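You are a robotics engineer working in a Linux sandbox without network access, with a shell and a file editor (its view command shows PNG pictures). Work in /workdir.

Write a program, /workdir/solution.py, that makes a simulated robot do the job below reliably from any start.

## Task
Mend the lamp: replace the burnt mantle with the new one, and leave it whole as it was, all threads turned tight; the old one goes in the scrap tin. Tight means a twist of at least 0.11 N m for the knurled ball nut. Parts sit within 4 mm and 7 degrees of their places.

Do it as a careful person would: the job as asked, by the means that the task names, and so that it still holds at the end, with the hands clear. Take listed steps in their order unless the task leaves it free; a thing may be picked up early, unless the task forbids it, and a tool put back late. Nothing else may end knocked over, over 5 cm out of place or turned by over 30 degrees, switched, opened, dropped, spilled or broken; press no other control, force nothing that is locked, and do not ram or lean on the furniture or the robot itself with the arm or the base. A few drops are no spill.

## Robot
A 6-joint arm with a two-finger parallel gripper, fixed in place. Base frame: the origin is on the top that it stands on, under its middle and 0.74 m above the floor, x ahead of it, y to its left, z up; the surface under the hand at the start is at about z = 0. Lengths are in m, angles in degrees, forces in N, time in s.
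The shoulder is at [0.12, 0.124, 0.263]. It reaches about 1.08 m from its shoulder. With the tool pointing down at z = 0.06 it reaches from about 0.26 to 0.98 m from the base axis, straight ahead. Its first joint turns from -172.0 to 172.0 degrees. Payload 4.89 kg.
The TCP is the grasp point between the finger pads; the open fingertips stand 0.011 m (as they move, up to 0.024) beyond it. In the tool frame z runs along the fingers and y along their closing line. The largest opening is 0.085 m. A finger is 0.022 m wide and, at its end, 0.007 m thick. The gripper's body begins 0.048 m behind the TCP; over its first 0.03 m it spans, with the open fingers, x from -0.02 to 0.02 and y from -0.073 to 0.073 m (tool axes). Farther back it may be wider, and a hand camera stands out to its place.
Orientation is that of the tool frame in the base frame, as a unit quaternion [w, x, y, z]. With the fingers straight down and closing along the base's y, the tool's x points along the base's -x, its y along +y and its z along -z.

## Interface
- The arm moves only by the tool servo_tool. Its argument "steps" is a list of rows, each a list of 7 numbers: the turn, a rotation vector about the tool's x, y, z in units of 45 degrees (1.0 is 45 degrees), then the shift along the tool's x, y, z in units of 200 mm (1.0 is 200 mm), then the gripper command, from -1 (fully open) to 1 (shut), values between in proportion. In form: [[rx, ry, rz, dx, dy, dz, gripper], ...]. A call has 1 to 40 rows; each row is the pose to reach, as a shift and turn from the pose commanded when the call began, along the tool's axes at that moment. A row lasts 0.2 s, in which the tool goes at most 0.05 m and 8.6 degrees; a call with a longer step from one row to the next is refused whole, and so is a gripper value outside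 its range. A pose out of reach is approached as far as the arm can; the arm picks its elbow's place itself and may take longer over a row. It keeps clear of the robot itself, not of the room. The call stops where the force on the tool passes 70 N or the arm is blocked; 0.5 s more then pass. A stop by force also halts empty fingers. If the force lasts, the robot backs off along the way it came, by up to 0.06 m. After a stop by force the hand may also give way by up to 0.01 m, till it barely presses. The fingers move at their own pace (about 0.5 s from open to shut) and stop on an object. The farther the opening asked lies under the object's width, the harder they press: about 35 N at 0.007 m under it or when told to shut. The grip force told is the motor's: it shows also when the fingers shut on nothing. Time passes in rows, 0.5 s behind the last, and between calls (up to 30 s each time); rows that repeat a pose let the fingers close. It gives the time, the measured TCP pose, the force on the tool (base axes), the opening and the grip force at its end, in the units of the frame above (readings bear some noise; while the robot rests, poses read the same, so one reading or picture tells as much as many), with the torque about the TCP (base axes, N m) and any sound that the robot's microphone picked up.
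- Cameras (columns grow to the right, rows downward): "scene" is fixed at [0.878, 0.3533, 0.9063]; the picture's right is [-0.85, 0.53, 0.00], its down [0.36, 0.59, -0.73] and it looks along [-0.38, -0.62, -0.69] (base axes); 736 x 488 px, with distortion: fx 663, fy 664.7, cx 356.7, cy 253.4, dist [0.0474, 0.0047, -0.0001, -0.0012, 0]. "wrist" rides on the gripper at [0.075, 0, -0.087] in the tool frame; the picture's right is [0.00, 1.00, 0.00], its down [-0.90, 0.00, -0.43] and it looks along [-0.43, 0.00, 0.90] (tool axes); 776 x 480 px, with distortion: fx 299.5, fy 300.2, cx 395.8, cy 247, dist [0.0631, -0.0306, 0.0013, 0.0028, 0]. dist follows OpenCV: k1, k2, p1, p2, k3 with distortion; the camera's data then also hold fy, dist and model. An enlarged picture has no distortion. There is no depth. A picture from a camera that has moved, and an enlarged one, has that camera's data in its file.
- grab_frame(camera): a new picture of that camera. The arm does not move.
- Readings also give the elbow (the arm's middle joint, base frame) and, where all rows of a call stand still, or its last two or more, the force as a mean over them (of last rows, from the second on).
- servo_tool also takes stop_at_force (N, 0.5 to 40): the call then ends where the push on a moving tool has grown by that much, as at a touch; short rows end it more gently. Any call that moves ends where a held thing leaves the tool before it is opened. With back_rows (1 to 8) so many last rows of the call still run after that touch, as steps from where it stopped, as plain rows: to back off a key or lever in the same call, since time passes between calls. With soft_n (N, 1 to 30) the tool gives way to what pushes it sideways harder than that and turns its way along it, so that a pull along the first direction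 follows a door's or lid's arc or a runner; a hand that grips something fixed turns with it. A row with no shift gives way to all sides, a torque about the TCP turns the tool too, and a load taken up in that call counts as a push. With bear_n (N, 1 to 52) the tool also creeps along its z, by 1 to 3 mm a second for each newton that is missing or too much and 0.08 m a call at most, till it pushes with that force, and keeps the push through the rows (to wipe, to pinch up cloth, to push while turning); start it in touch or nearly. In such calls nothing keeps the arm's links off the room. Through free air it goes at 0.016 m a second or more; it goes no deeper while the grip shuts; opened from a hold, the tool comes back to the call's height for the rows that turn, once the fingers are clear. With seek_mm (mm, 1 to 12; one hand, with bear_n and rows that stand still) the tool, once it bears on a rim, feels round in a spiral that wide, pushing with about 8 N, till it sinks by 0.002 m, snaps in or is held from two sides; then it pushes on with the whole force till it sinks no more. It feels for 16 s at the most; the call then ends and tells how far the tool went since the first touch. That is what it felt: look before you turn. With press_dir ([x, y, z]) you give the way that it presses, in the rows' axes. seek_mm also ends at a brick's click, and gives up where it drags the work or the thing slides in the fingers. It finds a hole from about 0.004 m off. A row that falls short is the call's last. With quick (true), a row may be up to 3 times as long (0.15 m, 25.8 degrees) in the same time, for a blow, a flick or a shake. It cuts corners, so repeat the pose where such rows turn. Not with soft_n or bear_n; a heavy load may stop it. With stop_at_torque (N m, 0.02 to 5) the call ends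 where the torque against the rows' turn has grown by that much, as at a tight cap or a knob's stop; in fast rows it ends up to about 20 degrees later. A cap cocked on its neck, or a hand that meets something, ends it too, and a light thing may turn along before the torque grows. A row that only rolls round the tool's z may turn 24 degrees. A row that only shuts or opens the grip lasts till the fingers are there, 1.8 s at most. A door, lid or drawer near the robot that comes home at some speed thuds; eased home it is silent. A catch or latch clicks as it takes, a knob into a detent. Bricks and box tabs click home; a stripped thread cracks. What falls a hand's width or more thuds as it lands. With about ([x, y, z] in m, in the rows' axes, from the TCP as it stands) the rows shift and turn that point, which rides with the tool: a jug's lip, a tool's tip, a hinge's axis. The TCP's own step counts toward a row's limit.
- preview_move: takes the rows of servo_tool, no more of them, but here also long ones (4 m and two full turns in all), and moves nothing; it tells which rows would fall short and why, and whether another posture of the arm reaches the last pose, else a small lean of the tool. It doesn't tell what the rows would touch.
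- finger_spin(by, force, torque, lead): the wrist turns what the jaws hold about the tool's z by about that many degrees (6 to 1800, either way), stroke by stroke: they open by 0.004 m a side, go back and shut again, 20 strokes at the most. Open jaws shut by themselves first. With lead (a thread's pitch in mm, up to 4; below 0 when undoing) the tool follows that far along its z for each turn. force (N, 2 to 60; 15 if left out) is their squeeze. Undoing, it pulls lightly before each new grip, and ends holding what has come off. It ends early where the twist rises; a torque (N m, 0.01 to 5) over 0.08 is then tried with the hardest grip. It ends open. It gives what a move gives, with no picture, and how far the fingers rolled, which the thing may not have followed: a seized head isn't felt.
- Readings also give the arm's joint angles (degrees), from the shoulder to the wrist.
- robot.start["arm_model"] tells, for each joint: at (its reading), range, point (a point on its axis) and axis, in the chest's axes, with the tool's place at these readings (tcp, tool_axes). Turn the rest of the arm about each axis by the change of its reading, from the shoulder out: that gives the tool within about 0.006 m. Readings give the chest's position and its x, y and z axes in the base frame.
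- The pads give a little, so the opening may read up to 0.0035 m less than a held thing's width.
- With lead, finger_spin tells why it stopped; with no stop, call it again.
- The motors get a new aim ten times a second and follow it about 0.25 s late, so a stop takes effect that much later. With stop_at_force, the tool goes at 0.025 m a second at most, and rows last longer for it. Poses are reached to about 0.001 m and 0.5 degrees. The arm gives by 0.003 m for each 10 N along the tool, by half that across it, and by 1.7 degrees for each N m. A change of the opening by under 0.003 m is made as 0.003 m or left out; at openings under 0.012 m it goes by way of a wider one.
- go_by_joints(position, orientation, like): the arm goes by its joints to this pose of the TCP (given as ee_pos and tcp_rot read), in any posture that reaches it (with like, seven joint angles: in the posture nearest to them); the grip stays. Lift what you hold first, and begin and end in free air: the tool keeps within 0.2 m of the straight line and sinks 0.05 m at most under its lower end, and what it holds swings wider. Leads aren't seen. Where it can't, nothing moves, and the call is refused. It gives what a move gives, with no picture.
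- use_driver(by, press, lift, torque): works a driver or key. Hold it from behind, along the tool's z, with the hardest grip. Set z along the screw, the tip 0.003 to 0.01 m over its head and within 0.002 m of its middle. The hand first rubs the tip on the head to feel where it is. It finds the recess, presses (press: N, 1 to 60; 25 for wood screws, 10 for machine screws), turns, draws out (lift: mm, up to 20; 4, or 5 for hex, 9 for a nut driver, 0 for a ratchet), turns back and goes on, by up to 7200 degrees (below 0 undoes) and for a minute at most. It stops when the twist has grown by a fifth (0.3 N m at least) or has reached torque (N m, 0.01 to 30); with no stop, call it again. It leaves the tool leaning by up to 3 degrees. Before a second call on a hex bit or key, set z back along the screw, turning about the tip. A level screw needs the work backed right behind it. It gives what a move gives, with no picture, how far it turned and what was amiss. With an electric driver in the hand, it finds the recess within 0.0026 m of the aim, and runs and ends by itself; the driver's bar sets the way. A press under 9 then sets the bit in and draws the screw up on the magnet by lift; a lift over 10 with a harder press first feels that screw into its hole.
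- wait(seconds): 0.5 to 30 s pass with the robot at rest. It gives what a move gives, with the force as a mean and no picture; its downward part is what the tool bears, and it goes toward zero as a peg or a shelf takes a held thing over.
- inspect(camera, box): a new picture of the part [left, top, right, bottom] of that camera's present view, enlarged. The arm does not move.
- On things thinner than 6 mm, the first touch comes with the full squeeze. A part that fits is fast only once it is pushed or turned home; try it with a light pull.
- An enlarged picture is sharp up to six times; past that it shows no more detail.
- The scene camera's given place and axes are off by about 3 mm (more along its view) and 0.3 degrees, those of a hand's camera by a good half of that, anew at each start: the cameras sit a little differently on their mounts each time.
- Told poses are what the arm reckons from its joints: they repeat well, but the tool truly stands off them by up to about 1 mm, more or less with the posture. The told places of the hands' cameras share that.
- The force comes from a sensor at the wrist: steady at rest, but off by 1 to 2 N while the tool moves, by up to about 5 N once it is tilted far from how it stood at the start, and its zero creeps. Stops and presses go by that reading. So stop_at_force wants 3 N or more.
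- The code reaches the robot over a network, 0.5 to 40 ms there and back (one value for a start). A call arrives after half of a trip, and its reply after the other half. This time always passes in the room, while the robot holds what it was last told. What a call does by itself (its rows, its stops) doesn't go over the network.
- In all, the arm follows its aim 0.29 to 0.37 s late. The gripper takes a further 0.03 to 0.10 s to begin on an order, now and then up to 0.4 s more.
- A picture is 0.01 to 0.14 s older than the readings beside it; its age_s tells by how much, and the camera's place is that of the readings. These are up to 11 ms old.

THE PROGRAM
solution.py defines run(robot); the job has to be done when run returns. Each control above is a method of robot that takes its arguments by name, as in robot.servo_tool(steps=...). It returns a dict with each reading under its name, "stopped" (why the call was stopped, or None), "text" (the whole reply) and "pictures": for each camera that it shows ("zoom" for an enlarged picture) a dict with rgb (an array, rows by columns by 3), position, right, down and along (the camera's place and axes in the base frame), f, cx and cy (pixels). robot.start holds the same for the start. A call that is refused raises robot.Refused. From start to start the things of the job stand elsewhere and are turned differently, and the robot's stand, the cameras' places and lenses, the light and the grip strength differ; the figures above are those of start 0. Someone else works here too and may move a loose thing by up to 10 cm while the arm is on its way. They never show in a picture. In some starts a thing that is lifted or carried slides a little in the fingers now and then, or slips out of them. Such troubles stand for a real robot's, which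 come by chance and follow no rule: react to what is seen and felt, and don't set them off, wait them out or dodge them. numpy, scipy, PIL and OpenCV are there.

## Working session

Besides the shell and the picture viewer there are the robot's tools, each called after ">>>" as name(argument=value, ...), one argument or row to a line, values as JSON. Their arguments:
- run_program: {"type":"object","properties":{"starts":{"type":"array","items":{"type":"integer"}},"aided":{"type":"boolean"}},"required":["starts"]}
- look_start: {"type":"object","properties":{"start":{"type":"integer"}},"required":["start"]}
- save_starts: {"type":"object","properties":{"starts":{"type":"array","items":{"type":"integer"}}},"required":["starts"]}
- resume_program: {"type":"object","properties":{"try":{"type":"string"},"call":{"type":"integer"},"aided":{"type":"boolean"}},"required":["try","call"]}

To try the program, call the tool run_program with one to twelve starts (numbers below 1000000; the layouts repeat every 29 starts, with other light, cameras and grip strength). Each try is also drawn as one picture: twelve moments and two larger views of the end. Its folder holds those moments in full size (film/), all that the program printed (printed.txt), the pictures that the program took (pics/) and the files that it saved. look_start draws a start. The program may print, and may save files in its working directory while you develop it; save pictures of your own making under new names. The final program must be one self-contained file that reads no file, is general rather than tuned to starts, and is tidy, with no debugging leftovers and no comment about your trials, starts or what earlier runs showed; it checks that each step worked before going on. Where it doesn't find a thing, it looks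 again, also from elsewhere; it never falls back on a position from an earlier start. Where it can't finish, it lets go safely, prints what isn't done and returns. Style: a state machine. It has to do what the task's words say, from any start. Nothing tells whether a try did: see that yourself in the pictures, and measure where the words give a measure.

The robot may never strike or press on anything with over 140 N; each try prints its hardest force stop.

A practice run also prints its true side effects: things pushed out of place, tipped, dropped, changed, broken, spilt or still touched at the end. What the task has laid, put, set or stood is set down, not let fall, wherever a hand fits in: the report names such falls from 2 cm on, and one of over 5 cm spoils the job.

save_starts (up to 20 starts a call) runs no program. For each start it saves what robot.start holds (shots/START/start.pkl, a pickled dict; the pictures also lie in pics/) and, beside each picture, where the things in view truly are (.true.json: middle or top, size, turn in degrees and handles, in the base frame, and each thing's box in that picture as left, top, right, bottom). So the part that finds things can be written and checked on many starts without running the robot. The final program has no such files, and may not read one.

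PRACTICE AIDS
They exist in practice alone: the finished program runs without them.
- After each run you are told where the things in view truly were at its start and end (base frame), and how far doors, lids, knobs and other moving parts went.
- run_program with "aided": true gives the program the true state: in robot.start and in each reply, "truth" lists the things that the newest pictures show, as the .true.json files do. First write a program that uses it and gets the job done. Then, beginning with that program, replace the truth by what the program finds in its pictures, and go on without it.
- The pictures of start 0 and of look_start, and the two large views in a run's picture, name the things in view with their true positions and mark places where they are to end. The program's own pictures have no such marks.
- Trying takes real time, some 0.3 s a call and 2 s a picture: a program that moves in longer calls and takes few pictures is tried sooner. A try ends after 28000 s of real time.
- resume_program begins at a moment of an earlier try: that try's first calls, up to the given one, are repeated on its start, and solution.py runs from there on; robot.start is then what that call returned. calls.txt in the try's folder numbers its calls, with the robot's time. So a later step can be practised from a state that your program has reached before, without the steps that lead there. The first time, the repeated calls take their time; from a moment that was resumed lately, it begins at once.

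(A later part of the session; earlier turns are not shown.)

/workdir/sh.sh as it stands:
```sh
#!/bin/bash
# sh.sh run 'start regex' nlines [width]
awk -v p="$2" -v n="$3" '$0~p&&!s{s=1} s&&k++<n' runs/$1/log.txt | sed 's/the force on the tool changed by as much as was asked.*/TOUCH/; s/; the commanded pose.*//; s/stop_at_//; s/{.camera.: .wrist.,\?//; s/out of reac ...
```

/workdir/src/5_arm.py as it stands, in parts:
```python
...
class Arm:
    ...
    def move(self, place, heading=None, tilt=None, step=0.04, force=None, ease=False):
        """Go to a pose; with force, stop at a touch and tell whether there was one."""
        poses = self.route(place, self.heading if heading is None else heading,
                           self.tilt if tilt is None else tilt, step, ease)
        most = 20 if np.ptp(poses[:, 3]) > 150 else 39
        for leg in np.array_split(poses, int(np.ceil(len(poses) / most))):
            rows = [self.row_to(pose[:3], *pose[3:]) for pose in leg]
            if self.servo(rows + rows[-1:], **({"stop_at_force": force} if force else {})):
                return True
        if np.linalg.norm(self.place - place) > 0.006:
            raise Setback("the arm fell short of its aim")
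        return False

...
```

```bash
cd /workdir; ./sh.sh 015_start15 'DROP globe' 60 210
```

```text
DROP globe over [591.3, -457.5, 0.0] ends [0.675, -0.323, 0.05] moved 0.158 tilt 90
   #126 t 259.7 n 4  [600.1, -408.7, 387.5] j6 -31.7 F [1.9, 0.3, 0.9] Tz 0.05 w 0.0 22.3
== recover globe call 126 t 259.7 wall 416
   #127 t 260.9 n 2  [600.1, -408.7, 387.5] j6 -31.7 F [1.8, 0.3, 1.0] Tz 0.04 w 0.02 0.0
== locate globe call 127 t 260.9 wall 417
   #128 t 262.8 n 6  [538.7, -259.5, 310.6] j6 -38.2 F [0.0, 0.1, -1.9] Tz 0.02 w 0.02 0.1
   #129 t 263.8 n 2  [538.7, -259.9, 309.4] j6 -38.3 F [-0.1, -0.1, -1.4] Tz 0.0 w 0.02 0.1
  #130 inspect  'box': [221, 47, 569, 262]} wall 423
  match lamp [(0.19, 0.12)]
  match lamp [(0.23, 0.0), (0.31, 0.0), (0.33, 0.0), (0.3, 0.0), (0.35, 0.0), (0.27, 0.0), (0.26, 0.0), (0.24, 0.0)]
  match lamp [(0.99, 1.0)]
  match lamp [(0.99, 1.0), (0.43, 1.0), (0.39, 1.0), (0.53, 1.0), (0.44, 1.0), (0.38, 1.0), (0.37, 1.0), (0.43, 1.0)]
 lamp True [511.5, -257.2, 0.0] ('T', [0.512, -0.257, 0.118], 135.0, 0, [0.0, 0.236])
   #131 t 266.5 n 8  [564.6, -454.8, 460.4] j6 -49.0 F [0.3, 0.5, -1.3] Tz 0.03 w 0.02 0.1
   #132 t 267.6 n 2  [565.8, -455.3, 460.1] j6 -48.9 F [0.1, -0.1, -1.4] Tz 0.05 w 0.02 0.1
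  #133 grab_frame } wall 431
  #134 inspect  'box': [379, 151, 573, 271]} wall 436
  match globe [(0.32, 1.0), (0.34, 1.0), (0.3, 1.0), (0.3, 1.0)]
  match globe [(0.32, 1.0), (0.34, 1.0), (0.3, 1.0), (0.3, 1.0), (0.88, 1.0), (0.88, 1.0), (0.89, 1.0), (0.89, 1.0)]
 recognise globe guess [672.0, -327.1, 0.0] -> [673.7, -322.0, 0.0] lean 90 az -86 sup 0.89 ('T', [0.675, -0.323, 0.05], 4.0, 90, [-0.01, 0.11])
 stance globe -94 turned 119.85058308171307 room 0.065
   #136 t 272.7 n 13  [673.8, -334.8, 310.1] j6 54.8 F [0.1, -0.4, -0.9] Tz 0.05 w 0.02 0.0
   #137 t 273.7 n 2  [672.8, -335.1, 310.3] j6 54.6 F [-0.1, 0.1, -1.5] Tz 0.01 w 0.02 0.0
  #138 inspect  'box': [244, 65, 544, 250]} wall 446
  match globe [(0.33, 1.0), (0.31, 1.0), (0.27, 1.0), (0.3, 1.0)]
  match globe [(0.33, 1.0), (0.31, 1.0), (0.27, 1.0), (0.3, 1.0), (0.95, 1.0), (0.95, 1.0), (0.95, 1.0), (0.95, 1.0)]
 recognise globe guess [673.7, -322.0, 0.0] -> [675.2, -322.9, 0.0] lean 90 az 95 sup 0.95 ('T', [0.675, -0.323, 0.05], 4.0, 90, [-0.01, 0.11])
 on table globe [675.2, -322.9, 0.0] ('T', [0.675, -0.323, 0.05], 4.0, 90, [-0.01, 0.11])
== right globe call 138 t 273.7 wall 446
 ways [(90, 95, -52, '-0.016', '*'), (90, -85, -52, '-1.000', '')]
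   #140 t 277.8 n 14  [646.5, -289.7, 310.0] j6 -32.8 F [1.8, -0.4, 0.1] Tz -0.02 w 0.02 0.0
   #141 t 281.0 n 13  [619.5, -250.5, 309.9] j6 -127.1 F [4.6, 0.0, 0.1] Tz -0.54 w 0.02 0.0
   #142 t 291.7 n 18 {'force': 6} [620.5, -251.4, 64.8] j6 -127.2 F [4.3, 0.3, -0.4] Tz -0.52 w 0.02 0.1 stopped in row 18: TOUCH
!!  Setback("something is in the hand's way")
== recover globe call 142 t 291.7 wall 463
   #143 t 294.4 n 10  [620.5, -251.7, 310.0] j6 -127.3 F [3.7, 0.4, 0.1] Tz -0.47 w 0.02 0.0
== locate globe call 143 t 294.4 wall 466
   #144 t 296.6 n 8  [509.5, -229.5, 310.0] j6 -137.1 F [0.6, 0.6, -1.3] Tz 0.03 w 0.02 0.0
   #145 t 297.6 n 2  [508.4, -230.0, 309.8] j6 -137.2 F [0.7, 0.1, -1.5] Tz 0.03 w 0.02 0.2
  #146 inspect  'box': [220, 46, 568, 261]} wall 472
  match lamp [(0.13, 0.12)]
  match lamp [(0.21, 0.0), (0.27, 0.0), (0.29, 0.0), (0.23, 0.0), (0.28, 0.0), (0.22, 0.0), (0.22, 0.0), (0.27, 0.0)]
  match lamp [(1.0, 1.0)]
  match lamp [(1.0, 1.0), (0.44, 1.0), (0.43, 1.0), (0.38, 1.0), (0.4, 1.0), (0.49, 1.0), (0.37, 1.0), (0.35, 1.0)]
 lamp True [511.1, -257.1, 0.0] ('T', [0.512, -0.257, 0.118], 135.0, 0, [0.0, 0.236])
   #147 t 300.3 n 8  [676.3, -350.1, 459.7] j6 -135.1 F [-0.3, 0.7, -1.0] Tz 0.01 w 0.02 0.0
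   #148 t 301.3 n 2  [678.2, -349.0, 460.1] j6 -134.9 F [0.0, 0.5, -0.5] Tz 0.01 w 0.02 0.0
  #149 grab_frame } wall 479
  #150 inspect  'box': [289, 103, 503, 236]} wall 485
  match globe [(0.27, 1.0), (0.33, 1.0), (0.29, 1.0), (0.3, 1.0)]
  match globe [(0.27, 1.0), (0.33, 1.0), (0.29, 1.0), (0.3, 1.0), (0.88, 1.0), (0.88, 1.0), (0.88, 1.0), (0.88, 1.0), (0.88, 1.0), (0.88, 1.0)]
 recognise globe guess [675.2, -322.9, 0.0] -> [673.8, -322.9, 0.0] lean 90 az 94 sup 0.88 ('T', [0.675, -0.323, 0.05], 4.0, 90, [-0.01, 0.11])
 stance globe -94 turned 119.85058308171307 room 0.066
   #152 t 306.9 n 13  [675.4, -342.2, 385.4] j6 -39.7 F [0.2, -1.1, -1.0] Tz 0.03 w 0.02 0.0
   #153 t 310.2 n 13  [673.1, -336.6, 310.3] j6 54.5 F [0.3, 0.6, -1.0] Tz 0.02 w 0.02 0.1
   #154 t 311.2 n 2  [672.9, -335.6, 310.4] j6 54.5 F [0.2, 0.3, -0.5] Tz 0.05 w 0.02 0.0
  #155 inspect  'box': [245, 65, 545, 250]} wall 496
  match globe [(0.28, 1.0), (0.35, 1.0), (0.31, 1.0), (0.29, 1.0)]
  match globe [(0.28, 1.0), (0.35, 1.0), (0.31, 1.0), (0.29, 1.0), (0.96, 1.0), (0.96, 1.0), (0.95, 1.0), (0.95, 1.0)]
 recognise globe guess [673.8, -322.9, 0.0] -> [675.2, -323.0, 0.0] lean 90 az 94 sup 0.96 ('T', [0.675, -0.323, 0.05], 4.0, 90, [-0.01, 0.11])
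```

View /workdir/runs/015_start15/film.png

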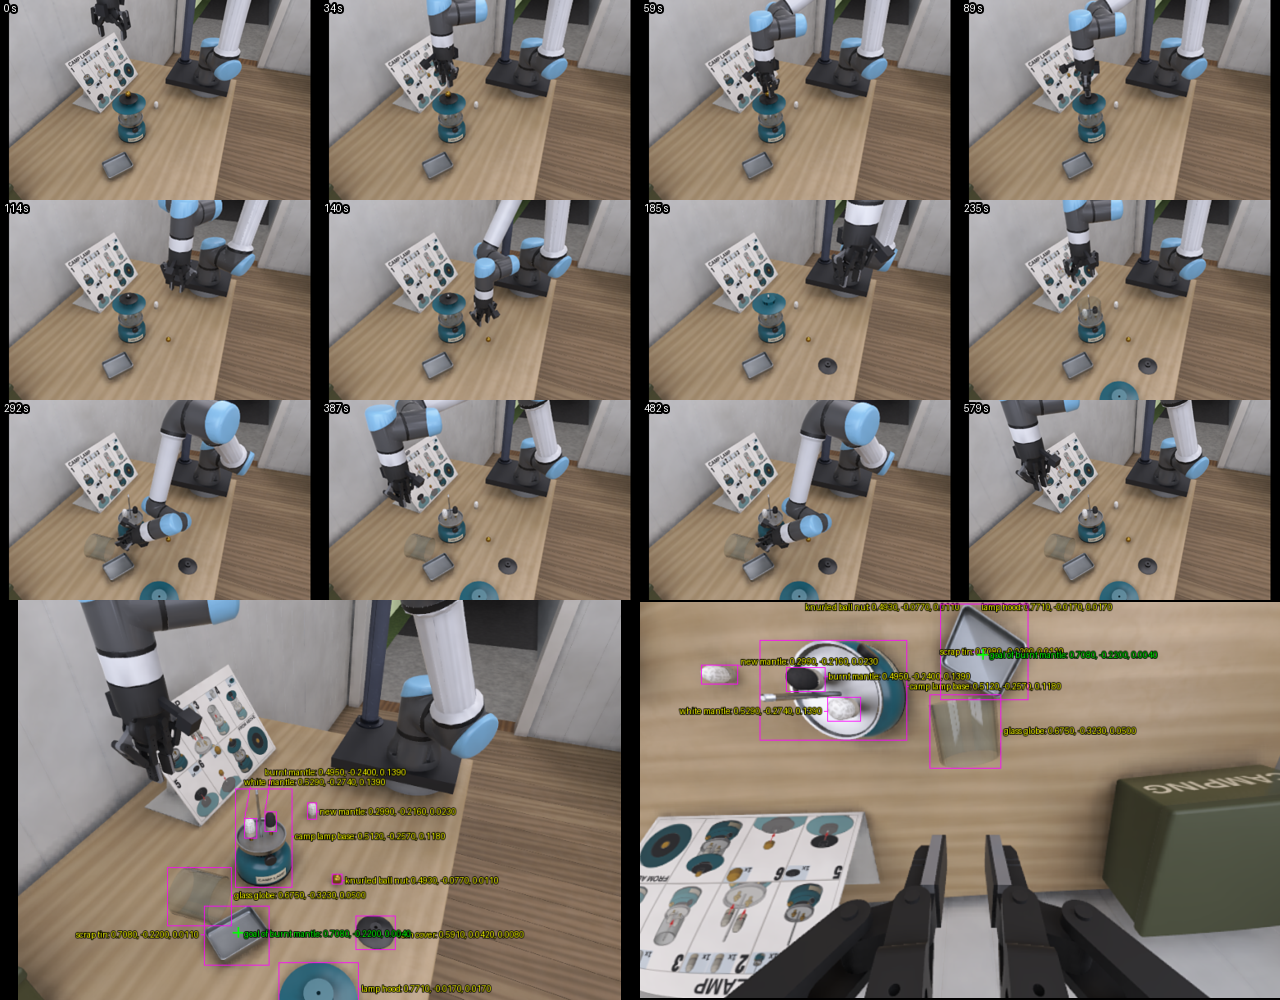

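```bash
cd /workdir; for s in 15 16 17 18 19 20; do echo "--- $s"; grep -A7 "^== right" runs/015_start$s/log.txt | grep -v "^--" | sed 's/the force on the tool changed by as much as was asked.*/TOUCH/; s/; the commanded pose.*//; s/stop_at_//' | grep -E "ways|force|right|!!" | head -12 | cut -c1-190; done
```

```text
--- 15
== right globe call 138 t 273.7 wall 446
 ways [(90, 95, -52, '-0.016', '*'), (90, -85, -52, '-1.000', '')]
   #142 t 291.7 n 18 {'force': 6} [620.5, -251.4, 64.8] j6 -127.2 F [4.3, 0.3, -0.4] Tz -0.52 w 0.02 0.1 stopped in row 18: TOUCH
!!  Setback("something is in the hand's way")
== right globe call 155 t 311.2 wall 496
 ways [(90, 94, -52, '-0.015', '*'), (90, -86, -52, '-1.000', '')]
   #159 t 329.9 n 18 {'force': 6} [621.1, -250.5, 59.2] j6 -126.3 F [3.6, -0.1, 0.7] Tz -0.41 w 0.02 0.1 stopped in row 18: TOUCH
!!  Setback("something is in the hand's way")
== right globe call 172 t 349.3 wall 545
 ways [(90, 94, -52, '-0.016', '*'), (90, -86, -52, '-1.000', '')]
   #176 t 367.8 n 18 {'force': 6} [620.6, -250.6, 59.2] j6 -126.4 F [4.3, 0.4, 1.2] Tz -0.46 w 0.02 0.0 stopped in row 18: TOUCH
!!  Setback("something is in the hand's way")
--- 16
== right globe call 137 t 266.3 wall 453
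 ways [(90, 102, -52, '0.063', ''), (90, -78, -52, '-0.037', '*')]
   #141 t 281.6 n 18 {'force': 6} [454.5, -131.1, 58.5] j6 17.3 F [1.3, -1.5, -0.5] Tz 0.06 w 0.02 0.1
   #143 t 285.7 n 12 {'force': 4} [448.0, -102.4, 58.3] j6 19.1 F [1.1, -1.6, -0.9] Tz 0.03 w 0.02 0.0
== right burnt mantle call 209 t 392.6 wall 643
 ways [(90, -179, -52, '-0.010', '*'), (90, 1, 38, '-0.017', ''), (0, -179, -7, '-0.016', ''), (0, 1, -7, '-0.020', '')]
   #212 t 405.4 n 18 {'force': 6} [563.0, -155.4, 129.5] j6 142.8 F [-0.8, -2.4, 0.2] Tz 0.38 w 0.0364 0.0 stopped in row 13: TOUCH
!!  Setback("something is in the hand's way")
== right burnt mantle call 224 t 421.9 wall 676
 ways [(90, -179, -52, '-0.011', ''), (90, 1, 38, '-0.017', '*'), (0, -179, -7, '-0.015', ''), (0, 1, -7, '-0.019', '')]
   #227 t 433.6 n 18 {'force': 6} [567.2, -155.5, 130.9] j6 -38.5 F [-0.7, -1.9, 0.7] Tz 0.25 w 0.0364 0.0 stopped in row 13: TOUCH
!!  Setback("something is in the hand's way")
--- 17
== right ball nut call 69 t 134.2 wall 256
 ways [(90, 66, -52, '0.070', '*'), (90, -114, 38, '0.070', ''), (0, 66, -7, '0.070', ''), (0, -114, -7, '0.070', '')]
   #73 t 152.0 n 19 {'force': 6} [405.0, -148.2, 54.5] j6 -75.8 F [1.0, 2.0, 1.4] Tz -0.03 w 0.036 0.1
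   #75 t 156.1 n 12 {'force': 4} [404.1, -147.9, 23.5] j6 -76.4 F [0.7, 2.1, 1.2] Tz 0.0 w 0.036 0.1
== right globe call 165 t 338.5 wall 552
 ways [(90, 55, -52, '-0.005', '*'), (90, -125, -52, '-0.051', '')]
   #168 t 352.1 n 18 {'force': 6} [480.4, -277.5, 79.2] j6 -78.3 F [0.5, 2.8, 0.5] Tz 0.09 w 0.0201 0.1 stopped in row 17: TOUCH
!!  Setback("something is in the hand's way")
== right globe call 181 t 367.8 wall 591
 ways [(90, 55, -52, '-0.006', '*'), (90, -125, -52, '-0.051', '')]
   #184 t 380.9 n 18 {'force': 6} [480.5, -277.4, 79.6] j6 -78.0 F [0.3, 2.7, 0.0] Tz 0.11 w 0.0201 0.0 stopped in row 17: TOUCH
!!  Setback("something is in the hand's way")
--- 18
== right globe call 138 t 271.1 wall 467
 ways [(90, 177, -52, '-1.000', ''), (90, -3, -52, '0.014', '*')]
   #141 t 285.9 n 18 {'force': 6} [411.3, -79.0, 58.6] j6 -12.7 F [-1.6, 2.1, -1.3] Tz 0.2 w 0.0199 0.1
   #143 t 289.9 n 11 {'force': 4} [381.1, -77.8, 58.9] j6 -14.0 F [-1.3, 1.9, -1.5] Tz 0.17 w 0.0199 0.0
--- 19
== right globe call 138 t 271.1 wall 467
 ways [(90, 100, -52, '0.030', '*'), (90, -80, -52, '-0.036', '')]
   #141 t 286.7 n 18 {'force': 6} [440.2, -174.6, 57.3] j6 -134.0 F [1.2, 1.1, 4.0] Tz -0.08 w 0.0201 0.0
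   #143 t 290.9 n 12 {'force': 4} [445.3, -204.7, 58.3] j6 -139.0 F [1.5, 1.8, 3.9] Tz -0.13 w 0.0201 0.1
--- 20
== right ball nut call 69 t 136.8 wall 274
 ways [(91, -120, -52, '0.003', ''), (91, 60, 38, '0.009', '*'), (0, -120, -7, '0.038', ''), (0, 60, -7, '0.064', '')]
   #73 t 154.2 n 18 {'force': 6} [812.3, -272.3, 58.6] j6 -103.2 F [0.9, 1.0, -0.3] Tz 0.01 w 0.0361 0.1
   #75 t 158.3 n 12 {'force': 4} [812.6, -273.4, 30.0] j6 -103.5 F [1.0, 0.5, -0.8] Tz 0.04 w 0.0361 0.1
== right burnt mantle call 209 t 411.6 wall 665
 ways [(90, 1, -52, '0.042', ''), (90, -179, 38, '0.062', '*'), (0, 1, -7, '0.061', ''), (0, -179, -7, '0.053', '')]
   #213 t 427.1 n 18 {'force': 6} [196.0, -238.2, 56.2] j6 124.1 F [2.6, 0.7, -0.5] Tz 0.14 w 0.0369 0.1
   #215 t 431.2 n 12 {'force': 4} [197.2, -237.3, 26.7] j6 124.3 F [3.2, -0.1, -0.6] Tz 0.07 w 0.0369 0.1
== right new mantle call 326 t 669.5 wall 938
 ways [(90, -138, -52, '-0.007', '*'), (90, 42, 38, '-0.013', ''), (0, -138, -7, '-0.009', ''), (0, 42, -7, '-0.013', '')]
   #331 t 691.9 n 19 {'force': 6} [508.1, -44.5, 54.7] j6 83.8 F [0.8, 1.7, 0.2] Tz -0.14 w 0.0365 0.0
   #333 t 696.1 n 12 {'force': 4} [508.2, -45.9, 26.1] j6 83.8 F [1.4, 1.7, 1.9] Tz -0.11 w 0.0365 0.0 stopped in row 12: TOUCH
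```

```bash
cd /workdir; for f in runs/01[0-5]_*/log.txt; do awk -v f=$f '/^== /{st=$0} /^   #/{p2=p1;p1=$0} /^DROP/{d=1} /left the fingers/{ if(!d){print f,st; print "  ",substr(p2,1,150); print "  ",substr(p1,1,260)} d=0}' $f; done; grep -h "hold" runs/01[2-5]_*/log.txt | awk '{print}' | grep -v "True off nominal \[-\?[01]\.[0-9], -\?[01]\.[0-9], -\?[01]\.[0-9]\]" | cut -c1-120 | head -20
```

```text
runs/012_start4/log.txt == seat hood call 512 t 956.9 wall 1501
      #512 t 956.9 n 11  [456.9, -268.6, 326.5] j6 100.8 F [-2.1, -0.9, -1.5] Tz 0.0 w 0.0511 21.0
      #514 t 958.5 n 8  [569.8, -387.8, 326.1] j6 101.8 F [-2.0, -1.1, 0.2] Tz 0.01 w 0.0 13.2 heard: thud stopped in row 5: the held thing left the tool; the commanded pose is now the measured one
runs/012_start5/log.txt == seat hood call 299 t 583.6 wall 917
      #312 t 596.3 n 2  [658.1, -314.3, 335.2] j6 -84.1 F [-1.1, 0.1, -1.3] Tz 0.0 w 0.0511 23.1
      #313 t 597.9 n 12  [633.2, -354.9, 362.2] j6 -52.1 F [-1.6, -0.3, 0.2] Tz 0.0 w 0.0 13.5 heard: thud stopped in row 5: the held thing left the tool; the commanded pose is now the measured one
runs/013_start10/log.txt == park rain cover call 72 t 148.1 wall 163
      #72 t 148.1 n 3  [610.9, -265.2, 328.0] j6 -129.8 F [-0.1, -0.1, -0.7] Tz 0.0 w 0.0226 33.1
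      #73 t 150.0 n 7  [470.7, -105.6, 326.8] j6 -124.5 F [0.6, 0.0, -0.2] Tz 0.0 w 0.0 26.8 heard: thud stopped in row 7: the held thing left the tool; the commanded pose is now the measured one
runs/013_start5/log.txt == pick globe call 105 t 221.8 wall 241
      #112 t 235.8 n 8 {'stop_at_force': 8} [548.2, -353.7, 208.0] j6 -86.2 F [-1.4, -0.2, -4.5] Tz 0.03 w 0.0059 22.7
      #113 t 237.2 n 7  [548.5, -353.7, 317.5] j6 -86.3 F [-1.5, 0.0, -2.3] Tz 0.03 w 0.0 18.2 stopped in row 4: the held thing left the tool; the commanded pose is now the measured one
runs/014_start13/log.txt == recover ball nut call 52 t 103.6 wall 149
      #51 t 103.6 n 10 {'stop_at_force': 3} [632.1, -213.1, 267.7] j6 -159.8 F [0.0, -0.2, -0.6] Tz 0.01 w 0.0229 31.5
      #53 t 105.1 n 3  [632.4, -212.9, 322.2] j6 -159.8 F [0.1, -0.1, -0.2] Tz 0.0 w 0.0268 0.0
runs/014_start13/log.txt == recover ball nut call 68 t 132.5 wall 185
      #67 t 132.5 n 10 {'stop_at_force': 3} [633.1, -213.7, 267.5] j6 -160.1 F [0.1, 0.3, -0.7] Tz 0.0 w 0.0229 30.6
      #69 t 134.5 n 3  [632.8, -213.7, 321.7] j6 -159.9 F [0.1, 0.5, -0.3] Tz -0.02 w 0.0268 0.0
runs/014_start13/log.txt == recover ball nut call 96 t 186.3 wall 252
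      #95 t 186.3 n 10 {'stop_at_force': 3} [632.8, -213.7, 269.9] j6 -160.1 F [0.1, -0.1, -0.6] Tz 0.0 w 0.0229 31.4
      #97 t 187.8 n 3  [632.2, -214.2, 321.0] j6 -160.3 F [0.2, -0.5, -0.3] Tz -0.01 w 0.0268 0.1
 hold new mantle True off nominal [-0.7, -0.0, -2.7] lean [-3.1, -0.1] centre [568.1, -301.1, 304.6] ('T', [0.57, -0.301
 hold new mantle True off nominal [0.6, 0.0, -2.0] lean [-3.3, -0.0] centre [569.5, -300.4, 305.0] ('T', [0.571, -0.3, 0
 hold new mantle True off nominal [-0.3, 0.0, -3.1] lean [-3.7, 0.1] centre [568.5, -300.6, 304.0] ('T', [0.571, -0.3, 0
 hold globe True off nominal [-0.0, -0.3, 2.0] lean [-0.2, 0.8] centre [808.4, -9.0, 332.2] ('T', [0.809, -0.009, 0.332]
 hold new mantle True off nominal [-0.2, 0.2, -3.9] lean [-3.2, -0.1] centre [717.6, -410.1, 304.2] ('T', [0.717, -0.413
 hold globe False off nominal [0.1, 0.2, 0.5] lean [-0.1, 0.0] centre [506.2, -569.9, 330.0] ('T', [0.51, -0.563, 0.328]
 hold globe True off nominal [-2.1, 0.1, 0.2] lean [0.4, 0.1] centre [501.5, -561.0, 329.6] ('T', [0.5, -0.562, 0.33], 8
 hold hood True off nominal [-0.2, 0.1, -2.0] lean [0.2, -0.4] centre [662.1, -306.2, 433.5] ('T', [0.661, -0.307, 0.434
 hold hood True off nominal [-0.5, 0.1, -2.2] lean [0.7, -0.4] centre [627.9, -459.2, 301.4] ('T', [0.627, -0.46, 0.301]
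 hold hood True off nominal [0.7, 0.4, -9.7] lean [0.3, -0.3] centre [627.5, -460.1, 292.8] ('T', [0.626, -0.461, 0.293]
 hold hood True off nominal [0.7, -0.1, -9.7] lean [0.1, 0.1] centre [777.7, -307.9, 426.5] ('T', [0.777, -0.309, 0.427]
 hold hood True off nominal [1.2, 0.3, -9.7] lean [-0.3, -0.2] centre [625.4, -461.5, 301.2] ('T', [0.624, -0.462, 0.301
 hold hood True off nominal [0.9, 0.1, -9.7] lean [-0.1, -0.2] centre [652.8, -505.8, 425.9] ('T', [0.652, -0.507, 0.426
 hold hood True off nominal [1.2, 0.3, -9.7] lean [-0.3, -0.2] centre [623.6, -461.8, 301.4] ('T', [0.622, -0.463, 0.302
 hold hood True off nominal [0.9, 0.2, -9.7] lean [-0.1, -0.2] centre [733.7, -394.4, 426.3] ('T', [0.733, -0.396, 0.427
 hold hood True off nominal [0.7, 0.1, -9.7] lean [0.2, -0.1] centre [661.0, -306.1, 426.8] ('T', [0.66, -0.307, 0.427],
 hold hood True off nominal [1.0, -0.0, -9.7] lean [0.0, 0.1] centre [626.1, -461.3, 301.5] ('T', [0.625, -0.462, 0.302]
 hold hood True off nominal [-0.4, 0.3, -5.4] lean [-0.5, -0.2] centre [627.3, -459.6, 296.1] ('T', [0.626, -0.46, 0.296
 hold hood True off nominal [-0.7, -0.1, -5.4] lean [-0.2, 0.1] centre [653.1, -504.7, 431.0] ('T', [0.652, -0.506, 0.43
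 hold hood True off nominal [-0.7, 0.0, -5.4] lean [-0.0, 0.1] centre [625.8, -460.4, 300.8] ('T', [0.625, -0.461, 0.301
```

```bash
cd /workdir; ./sh.sh 015_start18 'DROP burnt' 60 170 | grep -v "^   #" | grep -v "match lamp"; echo; ./sh.sh 015_start24 '== right globe' 30 190
```

```text
DROP burnt mantle over [462.4, -148.0, 0.0] ends [0.446, 0.024, 0.011] moved 0.173 tilt 89
== recover burnt mantle call 200 t 401.8 wall 651
== locate burnt mantle call 201 t 403.1 wall 652
  #204 inspect  'box': [222, 46, 570, 261]} wall 656
 lamp True [642.8, -147.6, 0.0] ('T', [0.643, -0.148, 0.118], -156.0, 0, [0.0, 0.236])
  #207 grab_frame } wall 663
  #208 inspect  'box': [423, 99, 578, 195]} wall 669
  match burnt mantle [(0.49, 0.97)]
  match burnt mantle [(0.49, 0.97), (0.88, 0.75), (0.61, 0.57), (0.62, 0.53)]
 recognise burnt mantle guess [442.5, 28.8, 0.0] -> [444.6, 25.5, 0.0] lean 90 az 95 sup 0.88 ('T', [0.446, 0.024, 0.011], -175.0, 89, [-0.005, 0.028])
 stance burnt mantle -5 turned None room 0.012
  #213 inspect  'box': [241, 57, 547, 247]} wall 680
  match burnt mantle [(0.41, 0.97), (0.34, 0.9), (0.33, 0.9)]
  match burnt mantle [(0.41, 0.97), (0.34, 0.9), (0.33, 0.9)]
 recognise burnt mantle guess [444.6, 25.5, 0.0] -> None None ('T', [0.446, 0.024, 0.011], -175.0, 89, [-0.005, 0.028])
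  #217 grab_frame } wall 687
  #218 inspect  'box': [279, 142, 434, 238]} wall 692
  match burnt mantle [(0.51, 0.97)]
  match burnt mantle [(0.51, 0.97), (0.93, 0.95), (0.93, 0.95)]
 recognise burnt mantle guess [445.8, 28.8, 0.0] -> [445.9, 23.2, 0.0] lean 90 az 95 sup 0.93 ('T', [0.446, 0.024, 0.011], -175.0, 89, [-0.005, 0.028])
 stance burnt mantle -18 turned None room 0.012
  #223 inspect  'box': [243, 59, 549, 248]} wall 702
  match burnt mantle [(0.41, 0.9), (0.39, 0.93), (0.32, 0.97)]
  match burnt mantle [(0.41, 0.9), (0.39, 0.93), (0.32, 0.97)]
 recognise burnt mantle guess [445.9, 23.2, 0.0] -> None None ('T', [0.446, 0.024, 0.011], -175.0, 89, [-0.005, 0.028])
  #227 grab_frame } wall 709
  #228 inspect  'box': [502, 158, 657, 254]} wall 716
  match burnt mantle [(0.13, 0.72), (0.17, 0.78), (0.17, 0.78)]
  match burnt mantle [(0.13, 0.72), (0.17, 0.78), (0.17, 0.78)]
 recognise burnt mantle guess [105.8, -174.6, 0.0] -> None None ('T', [0.446, 0.024, 0.011], -175.0, 89, [-0.005, 0.028])
  #229 inspect  'box': [87, 197, 242, 293]} wall 720
  match burnt mantle [(0.36, 0.6)]
  match burnt mantle [(0.36, 0.6)]
 recognise burnt mantle guess [862.5, -334.6, 0.0] -> None None ('T', [0.446, 0.024, 0.011], -175.0, 89, [-0.005, 0.028])
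  #230 inspect  'box': [323, 277, 478, 373]} wall 724
  match burnt mantle [(0.28, 1.0), (0.33, 1.0), (0.32, 1.0)]
  match burnt mantle [(0.28, 1.0), (0.33, 1.0), (0.32, 1.0)]
 recognise burnt mantle guess [492.5, -14.6, 0.0] -> None None ('T', [0.446, 0.024, 0.011], -175.0, 89, [-0.005, 0.028])

== right globe call 143 t 285.2 wall 506
 ways [(90, 59, -52, '0.070', '*'), (90, -121, -52, '0.058', '')]
   #145 t 289.6 n 15  [204.1, 62.2, 309.1] j6 -27.2 F [0.3, -0.9, -0.3] Tz 0.0 w 0.02 0.0
   #146 t 300.5 n 18 {'force': 6} [204.5, 62.8, 59.6] j6 -27.2 F [0.1, -1.4, 0.7] Tz 0.0 w 0.02 0.1
   #147 t 301.5 n 2  [204.6, 62.5, 58.5] j6 -27.2 F [0.6, -1.2, 0.3] Tz -0.03 w 0.02 0.0
   #148 t 304.6 n 12 {'force': 4} [188.1, 36.1, 57.9] j6 -31.4 F [0.9, -1.6, 0.1] Tz -0.07 w 0.02 0.1
   #149 t 305.8 n 2  [188.4, 36.1, 57.8] j6 -31.6 F [1.8, -1.0, 0.1] Tz 0.09 w 0.0064 31.6
   #150 t 308.9 n 12  [188.5, 38.2, 386.7] j6 -30.5 F [0.5, -0.8, -1.9] Tz -0.01 w 0.0048 29.8
== park globe call 150 t 308.9 wall 538
 parking globe [363.2, -313.1, 0.0] -1 room 0.070
   #151 t 312.8 n 15  [359.0, -263.4, 388.3] j6 -84.6 F [-1.0, 0.3, -2.9] Tz -0.06 w 0.0048 29.4
   #152 t 324.5 n 20 {'force': 6} [359.3, -262.7, 116.7] j6 -84.6 F [-1.1, -0.2, -1.6] Tz -0.01 w 0.0048 29.7
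   #153 t 325.5 n 2  [357.9, -264.4, 115.6] j6 -85.0 F [-1.2, 0.1, -1.9] Tz -0.03 w 0.0048 29.3
   #154 t 327.3 n 17 {'force': 3} [357.6, -264.8, 108.1] j6 -85.2 F [-1.3, -0.2, -1.6] Tz -0.02 w 0.0048 29.9 stopped in row 6: TOUCH
!!  Setback('something is in its way there')
== recover globe call 154 t 327.3 wall 565
   #155 t 330.1 n 11  [355.8, -264.1, 386.8] j6 -85.5 F [-0.8, -0.4, -2.4] Tz -0.02 w 0.0048 29.7
== park globe call 155 t 330.1 wall 569
 parking globe [483.2, -13.1, 0.0] -31 room 0.070
   #156 t 333.0 n 10  [503.0, 32.2, 386.0] j6 21.0 F [-0.8, -1.2, -2.6] Tz 0.11 w 0.0048 29.3
   #157 t 344.6 n 19 {'force': 6} [503.8, 31.1, 116.1] j6 21.4 F [-1.5, -0.6, -2.1] Tz 0.12 w 0.0048 29.3
   #158 t 345.7 n 2  [502.4, 31.8, 116.3] j6 21.5 F [-0.6, -0.1, -2.0] Tz 0.04 w 0.0048 29.1
   #159 t 347.5 n 18 {'force': 3} [503.4, 31.8, 108.1] j6 21.5 F [-1.4, 0.0, 0.2] Tz 0.06 w 0.0048 29.4 stopped in row 7: TOUCH
!!  Setback('something is in its way there')
== recover globe call 159 t 347.5 wall 595
   #160 t 350.4 n 11  [503.5, 31.7, 386.7] j6 21.5 F [-1.0, -0.4, -3.0] Tz 0.07 w 0.0048 29.0
== park globe call 160 t 350.4 wall 599
 parking globe [263.2, -333.1, 0.0] -91 room 0.070
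   #161 t 353.7 n 12  [311.9, -327.5, 385.6] j6 25.3 F [-0.2, -0.6, -1.8] Tz 0.05 w 0.0048 29.2
   #162 t 365.4 n 19 {'force': 6} [313.7, -327.9, 116.1] j6 24.7 F [-0.2, -0.7, -1.5] Tz 0.08 w 0.0048 28.8
```

```bash
cd /workdir; ./sh.sh 015_start20 '== pick rain cover' 22 190| grep -v "match lamp"; echo; grep -n -B32 "did not close" runs/015_start20/log.txt | sed 's/the force on the tool changed by as much as was asked.*/TOUCH/; s/; the commanded pose.*//; s/stop_at_//' | cut -c1-190
```

```text
== pick rain cover call 100 t 217.7 wall 382
 stance rain cover 60 turned 0.0 room 0.070
   #102 t 220.0 n 2  [518.8, -287.4, 309.9] j6 -106.4 F [0.5, 1.0, -0.1] Tz 0.01 w 0.0403 0.0
   #103 t 221.1 n 2  [500.9, -318.0, 309.6] j6 -110.3 F [-0.4, 1.6, -0.9] Tz 0.0 w 0.0403 0.1
   #104 t 224.4 n 6 {'force': 6} [500.5, -319.5, 246.7] j6 -110.1 F [0.5, 0.0, 0.6] Tz 0.0 w 0.0403 0.0
   #105 t 225.5 n 2  [500.7, -318.6, 246.7] j6 -109.7 F [0.2, 0.3, 0.8] Tz 0.02 w 0.0403 0.0
   #106 t 227.0 n 2  [500.8, -318.6, 246.8] j6 -109.7 F [0.7, 0.3, 0.5] Tz 0.02 w 0.0239 34.3
   #107 t 229.6 n 12 {'force': 8} [501.0, -318.6, 278.3] j6 -109.7 F [-0.6, 0.5, -1.4] Tz -0.01 w 0.0 24.2 stopped in row 12: the held thing left the tool
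!!  Setback('it left the fingers')
== recover rain cover call 107 t 229.6 wall 398
   #108 t 231.1 n 2  [501.1, -318.6, 278.7] j6 -109.7 F [-0.4, 0.3, -1.2] Tz -0.01 w 0.0399 0.1
   #109 t 232.3 n 3  [501.1, -318.5, 309.5] j6 -109.7 F [0.5, 0.6, -0.9] Tz -0.01 w 0.0399 0.0
== locate rain cover call 109 t 232.3 wall 401
   #110 t 233.4 n 2  [518.9, -287.0, 310.0] j6 -106.0 F [0.9, -0.1, -0.3] Tz 0.0 w 0.0399 0.0
   #111 t 234.5 n 2  [519.0, -286.7, 310.0] j6 -106.0 F [0.6, -0.4, -0.1] Tz 0.01 w 0.0399 0.1
  #112 inspect  'box': [182, 14, 608, 278]} wall 406
 lamp True [500.7, -318.6, 0.0] ('T', [0.501, -0.319, 0.118], -177.0, 0, [0.0, 0.236])
   #113 t 235.8 n 2  [519.7, -287.1, 310.0] j6 -105.7 F [0.7, 0.6, -0.4] Tz 0.02 w 0.0399 0.0

376-   #223 t 462.7 n 2  [660.9, 97.0, 27.7] j6 -69.5 F [-1.0, 0.8, 1.4] Tz 0.12 w 0.0361 0.0
377-   #224 t 464.1 n 4  [660.1, 97.4, 98.0] j6 -69.5 F [-1.4, 1.1, 1.2] Tz 0.14 w 0.0361 0.0
378-   #225 t 466.6 n 9  [659.7, 98.1, 309.8] j6 -69.1 F [-1.8, 0.5, 1.3] Tz 0.17 w 0.0361 0.1
379-   #226 t 468.9 n 8  [661.1, 55.1, 460.7] j6 -98.8 F [-0.1, 0.4, 0.0] Tz -0.01 w 0.0361 0.1
380-   #227 t 470.0 n 2  [661.0, 55.1, 459.6] j6 -98.8 F [0.5, 0.3, 0.5] Tz 0.0 w 0.0361 0.0
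381-  #228 grab_frame {'camera': 'wrist'} wall 713
382-  match burnt mantle [(0.73, 0.78)]
383-== locate burnt mantle call 228 t 470.0 wall 713
384-   #229 t 471.2 n 2  [661.0, 55.0, 459.6] j6 -98.8 F [0.1, 0.3, 0.4] Tz -0.01 w 0.0361 0.0
385-   #230 t 472.3 n 2  [661.2, 56.2, 460.4] j6 -98.7 F [0.5, 1.0, 0.2] Tz 0.01 w 0.0361 0.1
386-  #231 grab_frame {'camera': 'wrist'} wall 717
387-  #232 inspect {'camera': 'wrist', 'box': [319, 121, 474, 217]} wall 725
388-  match burnt mantle [(0.97, 1.0)]
389-  match burnt mantle [(0.97, 1.0)]
390- recognise burnt mantle guess [660.5, 81.6, 0.0] -> [659.3, 81.6, 0.0] None ('T', [0.662, 0.081, 0.023], 77.0, 0, [0.0, 0.045])
391- stance burnt mantle 136 turned None room 0.070
392-   #234 t 477.2 n 7  [639.5, 99.5, 309.7] j6 -143.4 F [1.3, 1.2, -0.8] Tz 0.09 w 0.0361 0.1
393-   #235 t 485.7 n 14 {'force': 6} [640.6, 99.4, 119.7] j6 -143.3 F [1.4, 1.5, -0.2] Tz 0.1 w 0.0357 0.0
394-   #236 t 486.8 n 2  [640.5, 99.4, 119.8] j6 -143.3 F [1.4, 1.5, -0.9] Tz 0.09 w 0.0357 0.1
395-  #237 inspect {'camera': 'wrist', 'box': [242, 58, 548, 247]} wall 736
396-  match burnt mantle [(0.98, 1.0)]
397-  match burnt mantle [(0.98, 1.0)]
398- recognise burnt mantle guess [659.3, 81.6, 0.0] -> [661.0, 81.3, 0.0] None ('T', [0.662, 0.081, 0.023], 77.0, 0, [0.0, 0.045])
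399- on table burnt mantle [661.0, 81.3, 0.0] ('T', [0.662, 0.081, 0.023], 77.0, 0, [0.0, 0.045])
400-== pick burnt mantle call 237 t 486.8 wall 737
401- stance burnt mantle 136 turned None room 0.070
402-   #239 t 488.4 n 2  [661.1, 81.0, 120.2] j6 -144.7 F [0.1, 0.3, -0.1] Tz 0.02 w 0.0361 0.1
403-   #240 t 492.8 n 7 {'force': 6} [661.0, 81.4, 34.1] j6 -144.7 F [1.2, 0.5, 0.8] Tz 0.07 w 0.0357 0.1
404-   #241 t 493.8 n 2  [661.0, 81.4, 34.2] j6 -144.7 F [1.0, 0.4, 0.5] Tz 0.06 w 0.0357 0.0
405-   #242 t 495.1 n 2  [660.9, 81.4, 34.2] j6 -144.7 F [1.0, 0.1, 0.1] Tz 0.04 w 0.0198 0.0
406-   #243 t 496.2 n 2  [661.0, 81.4, 34.2] j6 -144.7 F [1.4, 0.7, -0.1] Tz 0.07 w 0.0167 0.2
407-   #244 t 497.4 n 2  [660.9, 81.4, 34.2] j6 -144.7 F [1.4, 0.5, -0.2] Tz 0.08 w 0.0361 0.1
408:!!  Setback('the jaws did not close on the burnt mantle')
```

```bash
cd /workdir; sed -n 409,450p runs/015_start20/log.txt | grep -v "^   #" | grep -v "match lamp" | cut -c1-170 | head -14; grep -l "did not close" runs/01*/log.txt
```

```text
== recover burnt mantle call 244 t 497.4 wall 743
== locate burnt mantle call 245 t 500.3 wall 745
  #250 inspect {'camera': 'wrist', 'box': [222, 45, 570, 261]} wall 757
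 lamp True [500.0, -318.6, 0.0] ('T', [0.501, -0.319, 0.118], -177.0, 0, [0.0, 0.236])
  #255 grab_frame {'camera': 'wrist'} wall 768
  #256 inspect {'camera': 'wrist', 'box': [386, 24, 541, 120]} wall 775
  match burnt mantle [(0.08, 1.0), (0.08, 1.0), (0.15, 0.93)]
  match burnt mantle [(0.08, 1.0), (0.08, 1.0), (0.15, 0.93)]
 recognise burnt mantle guess [731.0, -78.7, 0.0] -> None None ('T', [0.643, -0.009, 0.023], 85.0, 0, [0.0, 0.045])
  #260 grab_frame {'camera': 'wrist'} wall 784
  #261 inspect {'camera': 'wrist', 'box': [306, 258, 461, 354]} wall 790
  match burnt mantle [(0.86, 1.0)]
  match burnt mantle [(0.86, 1.0), (0.62, 0.93)]
 recognise burnt mantle guess [644.3, -8.7, 0.0] -> [645.9, -11.4, 0.0] None ('T', [0.643, -0.009, 0.023], 85.0, 0, [0.0, 0.045])
runs/012_start1/log.txt
runs/012_start5/log.txt
runs/015_start20/log.txt
```

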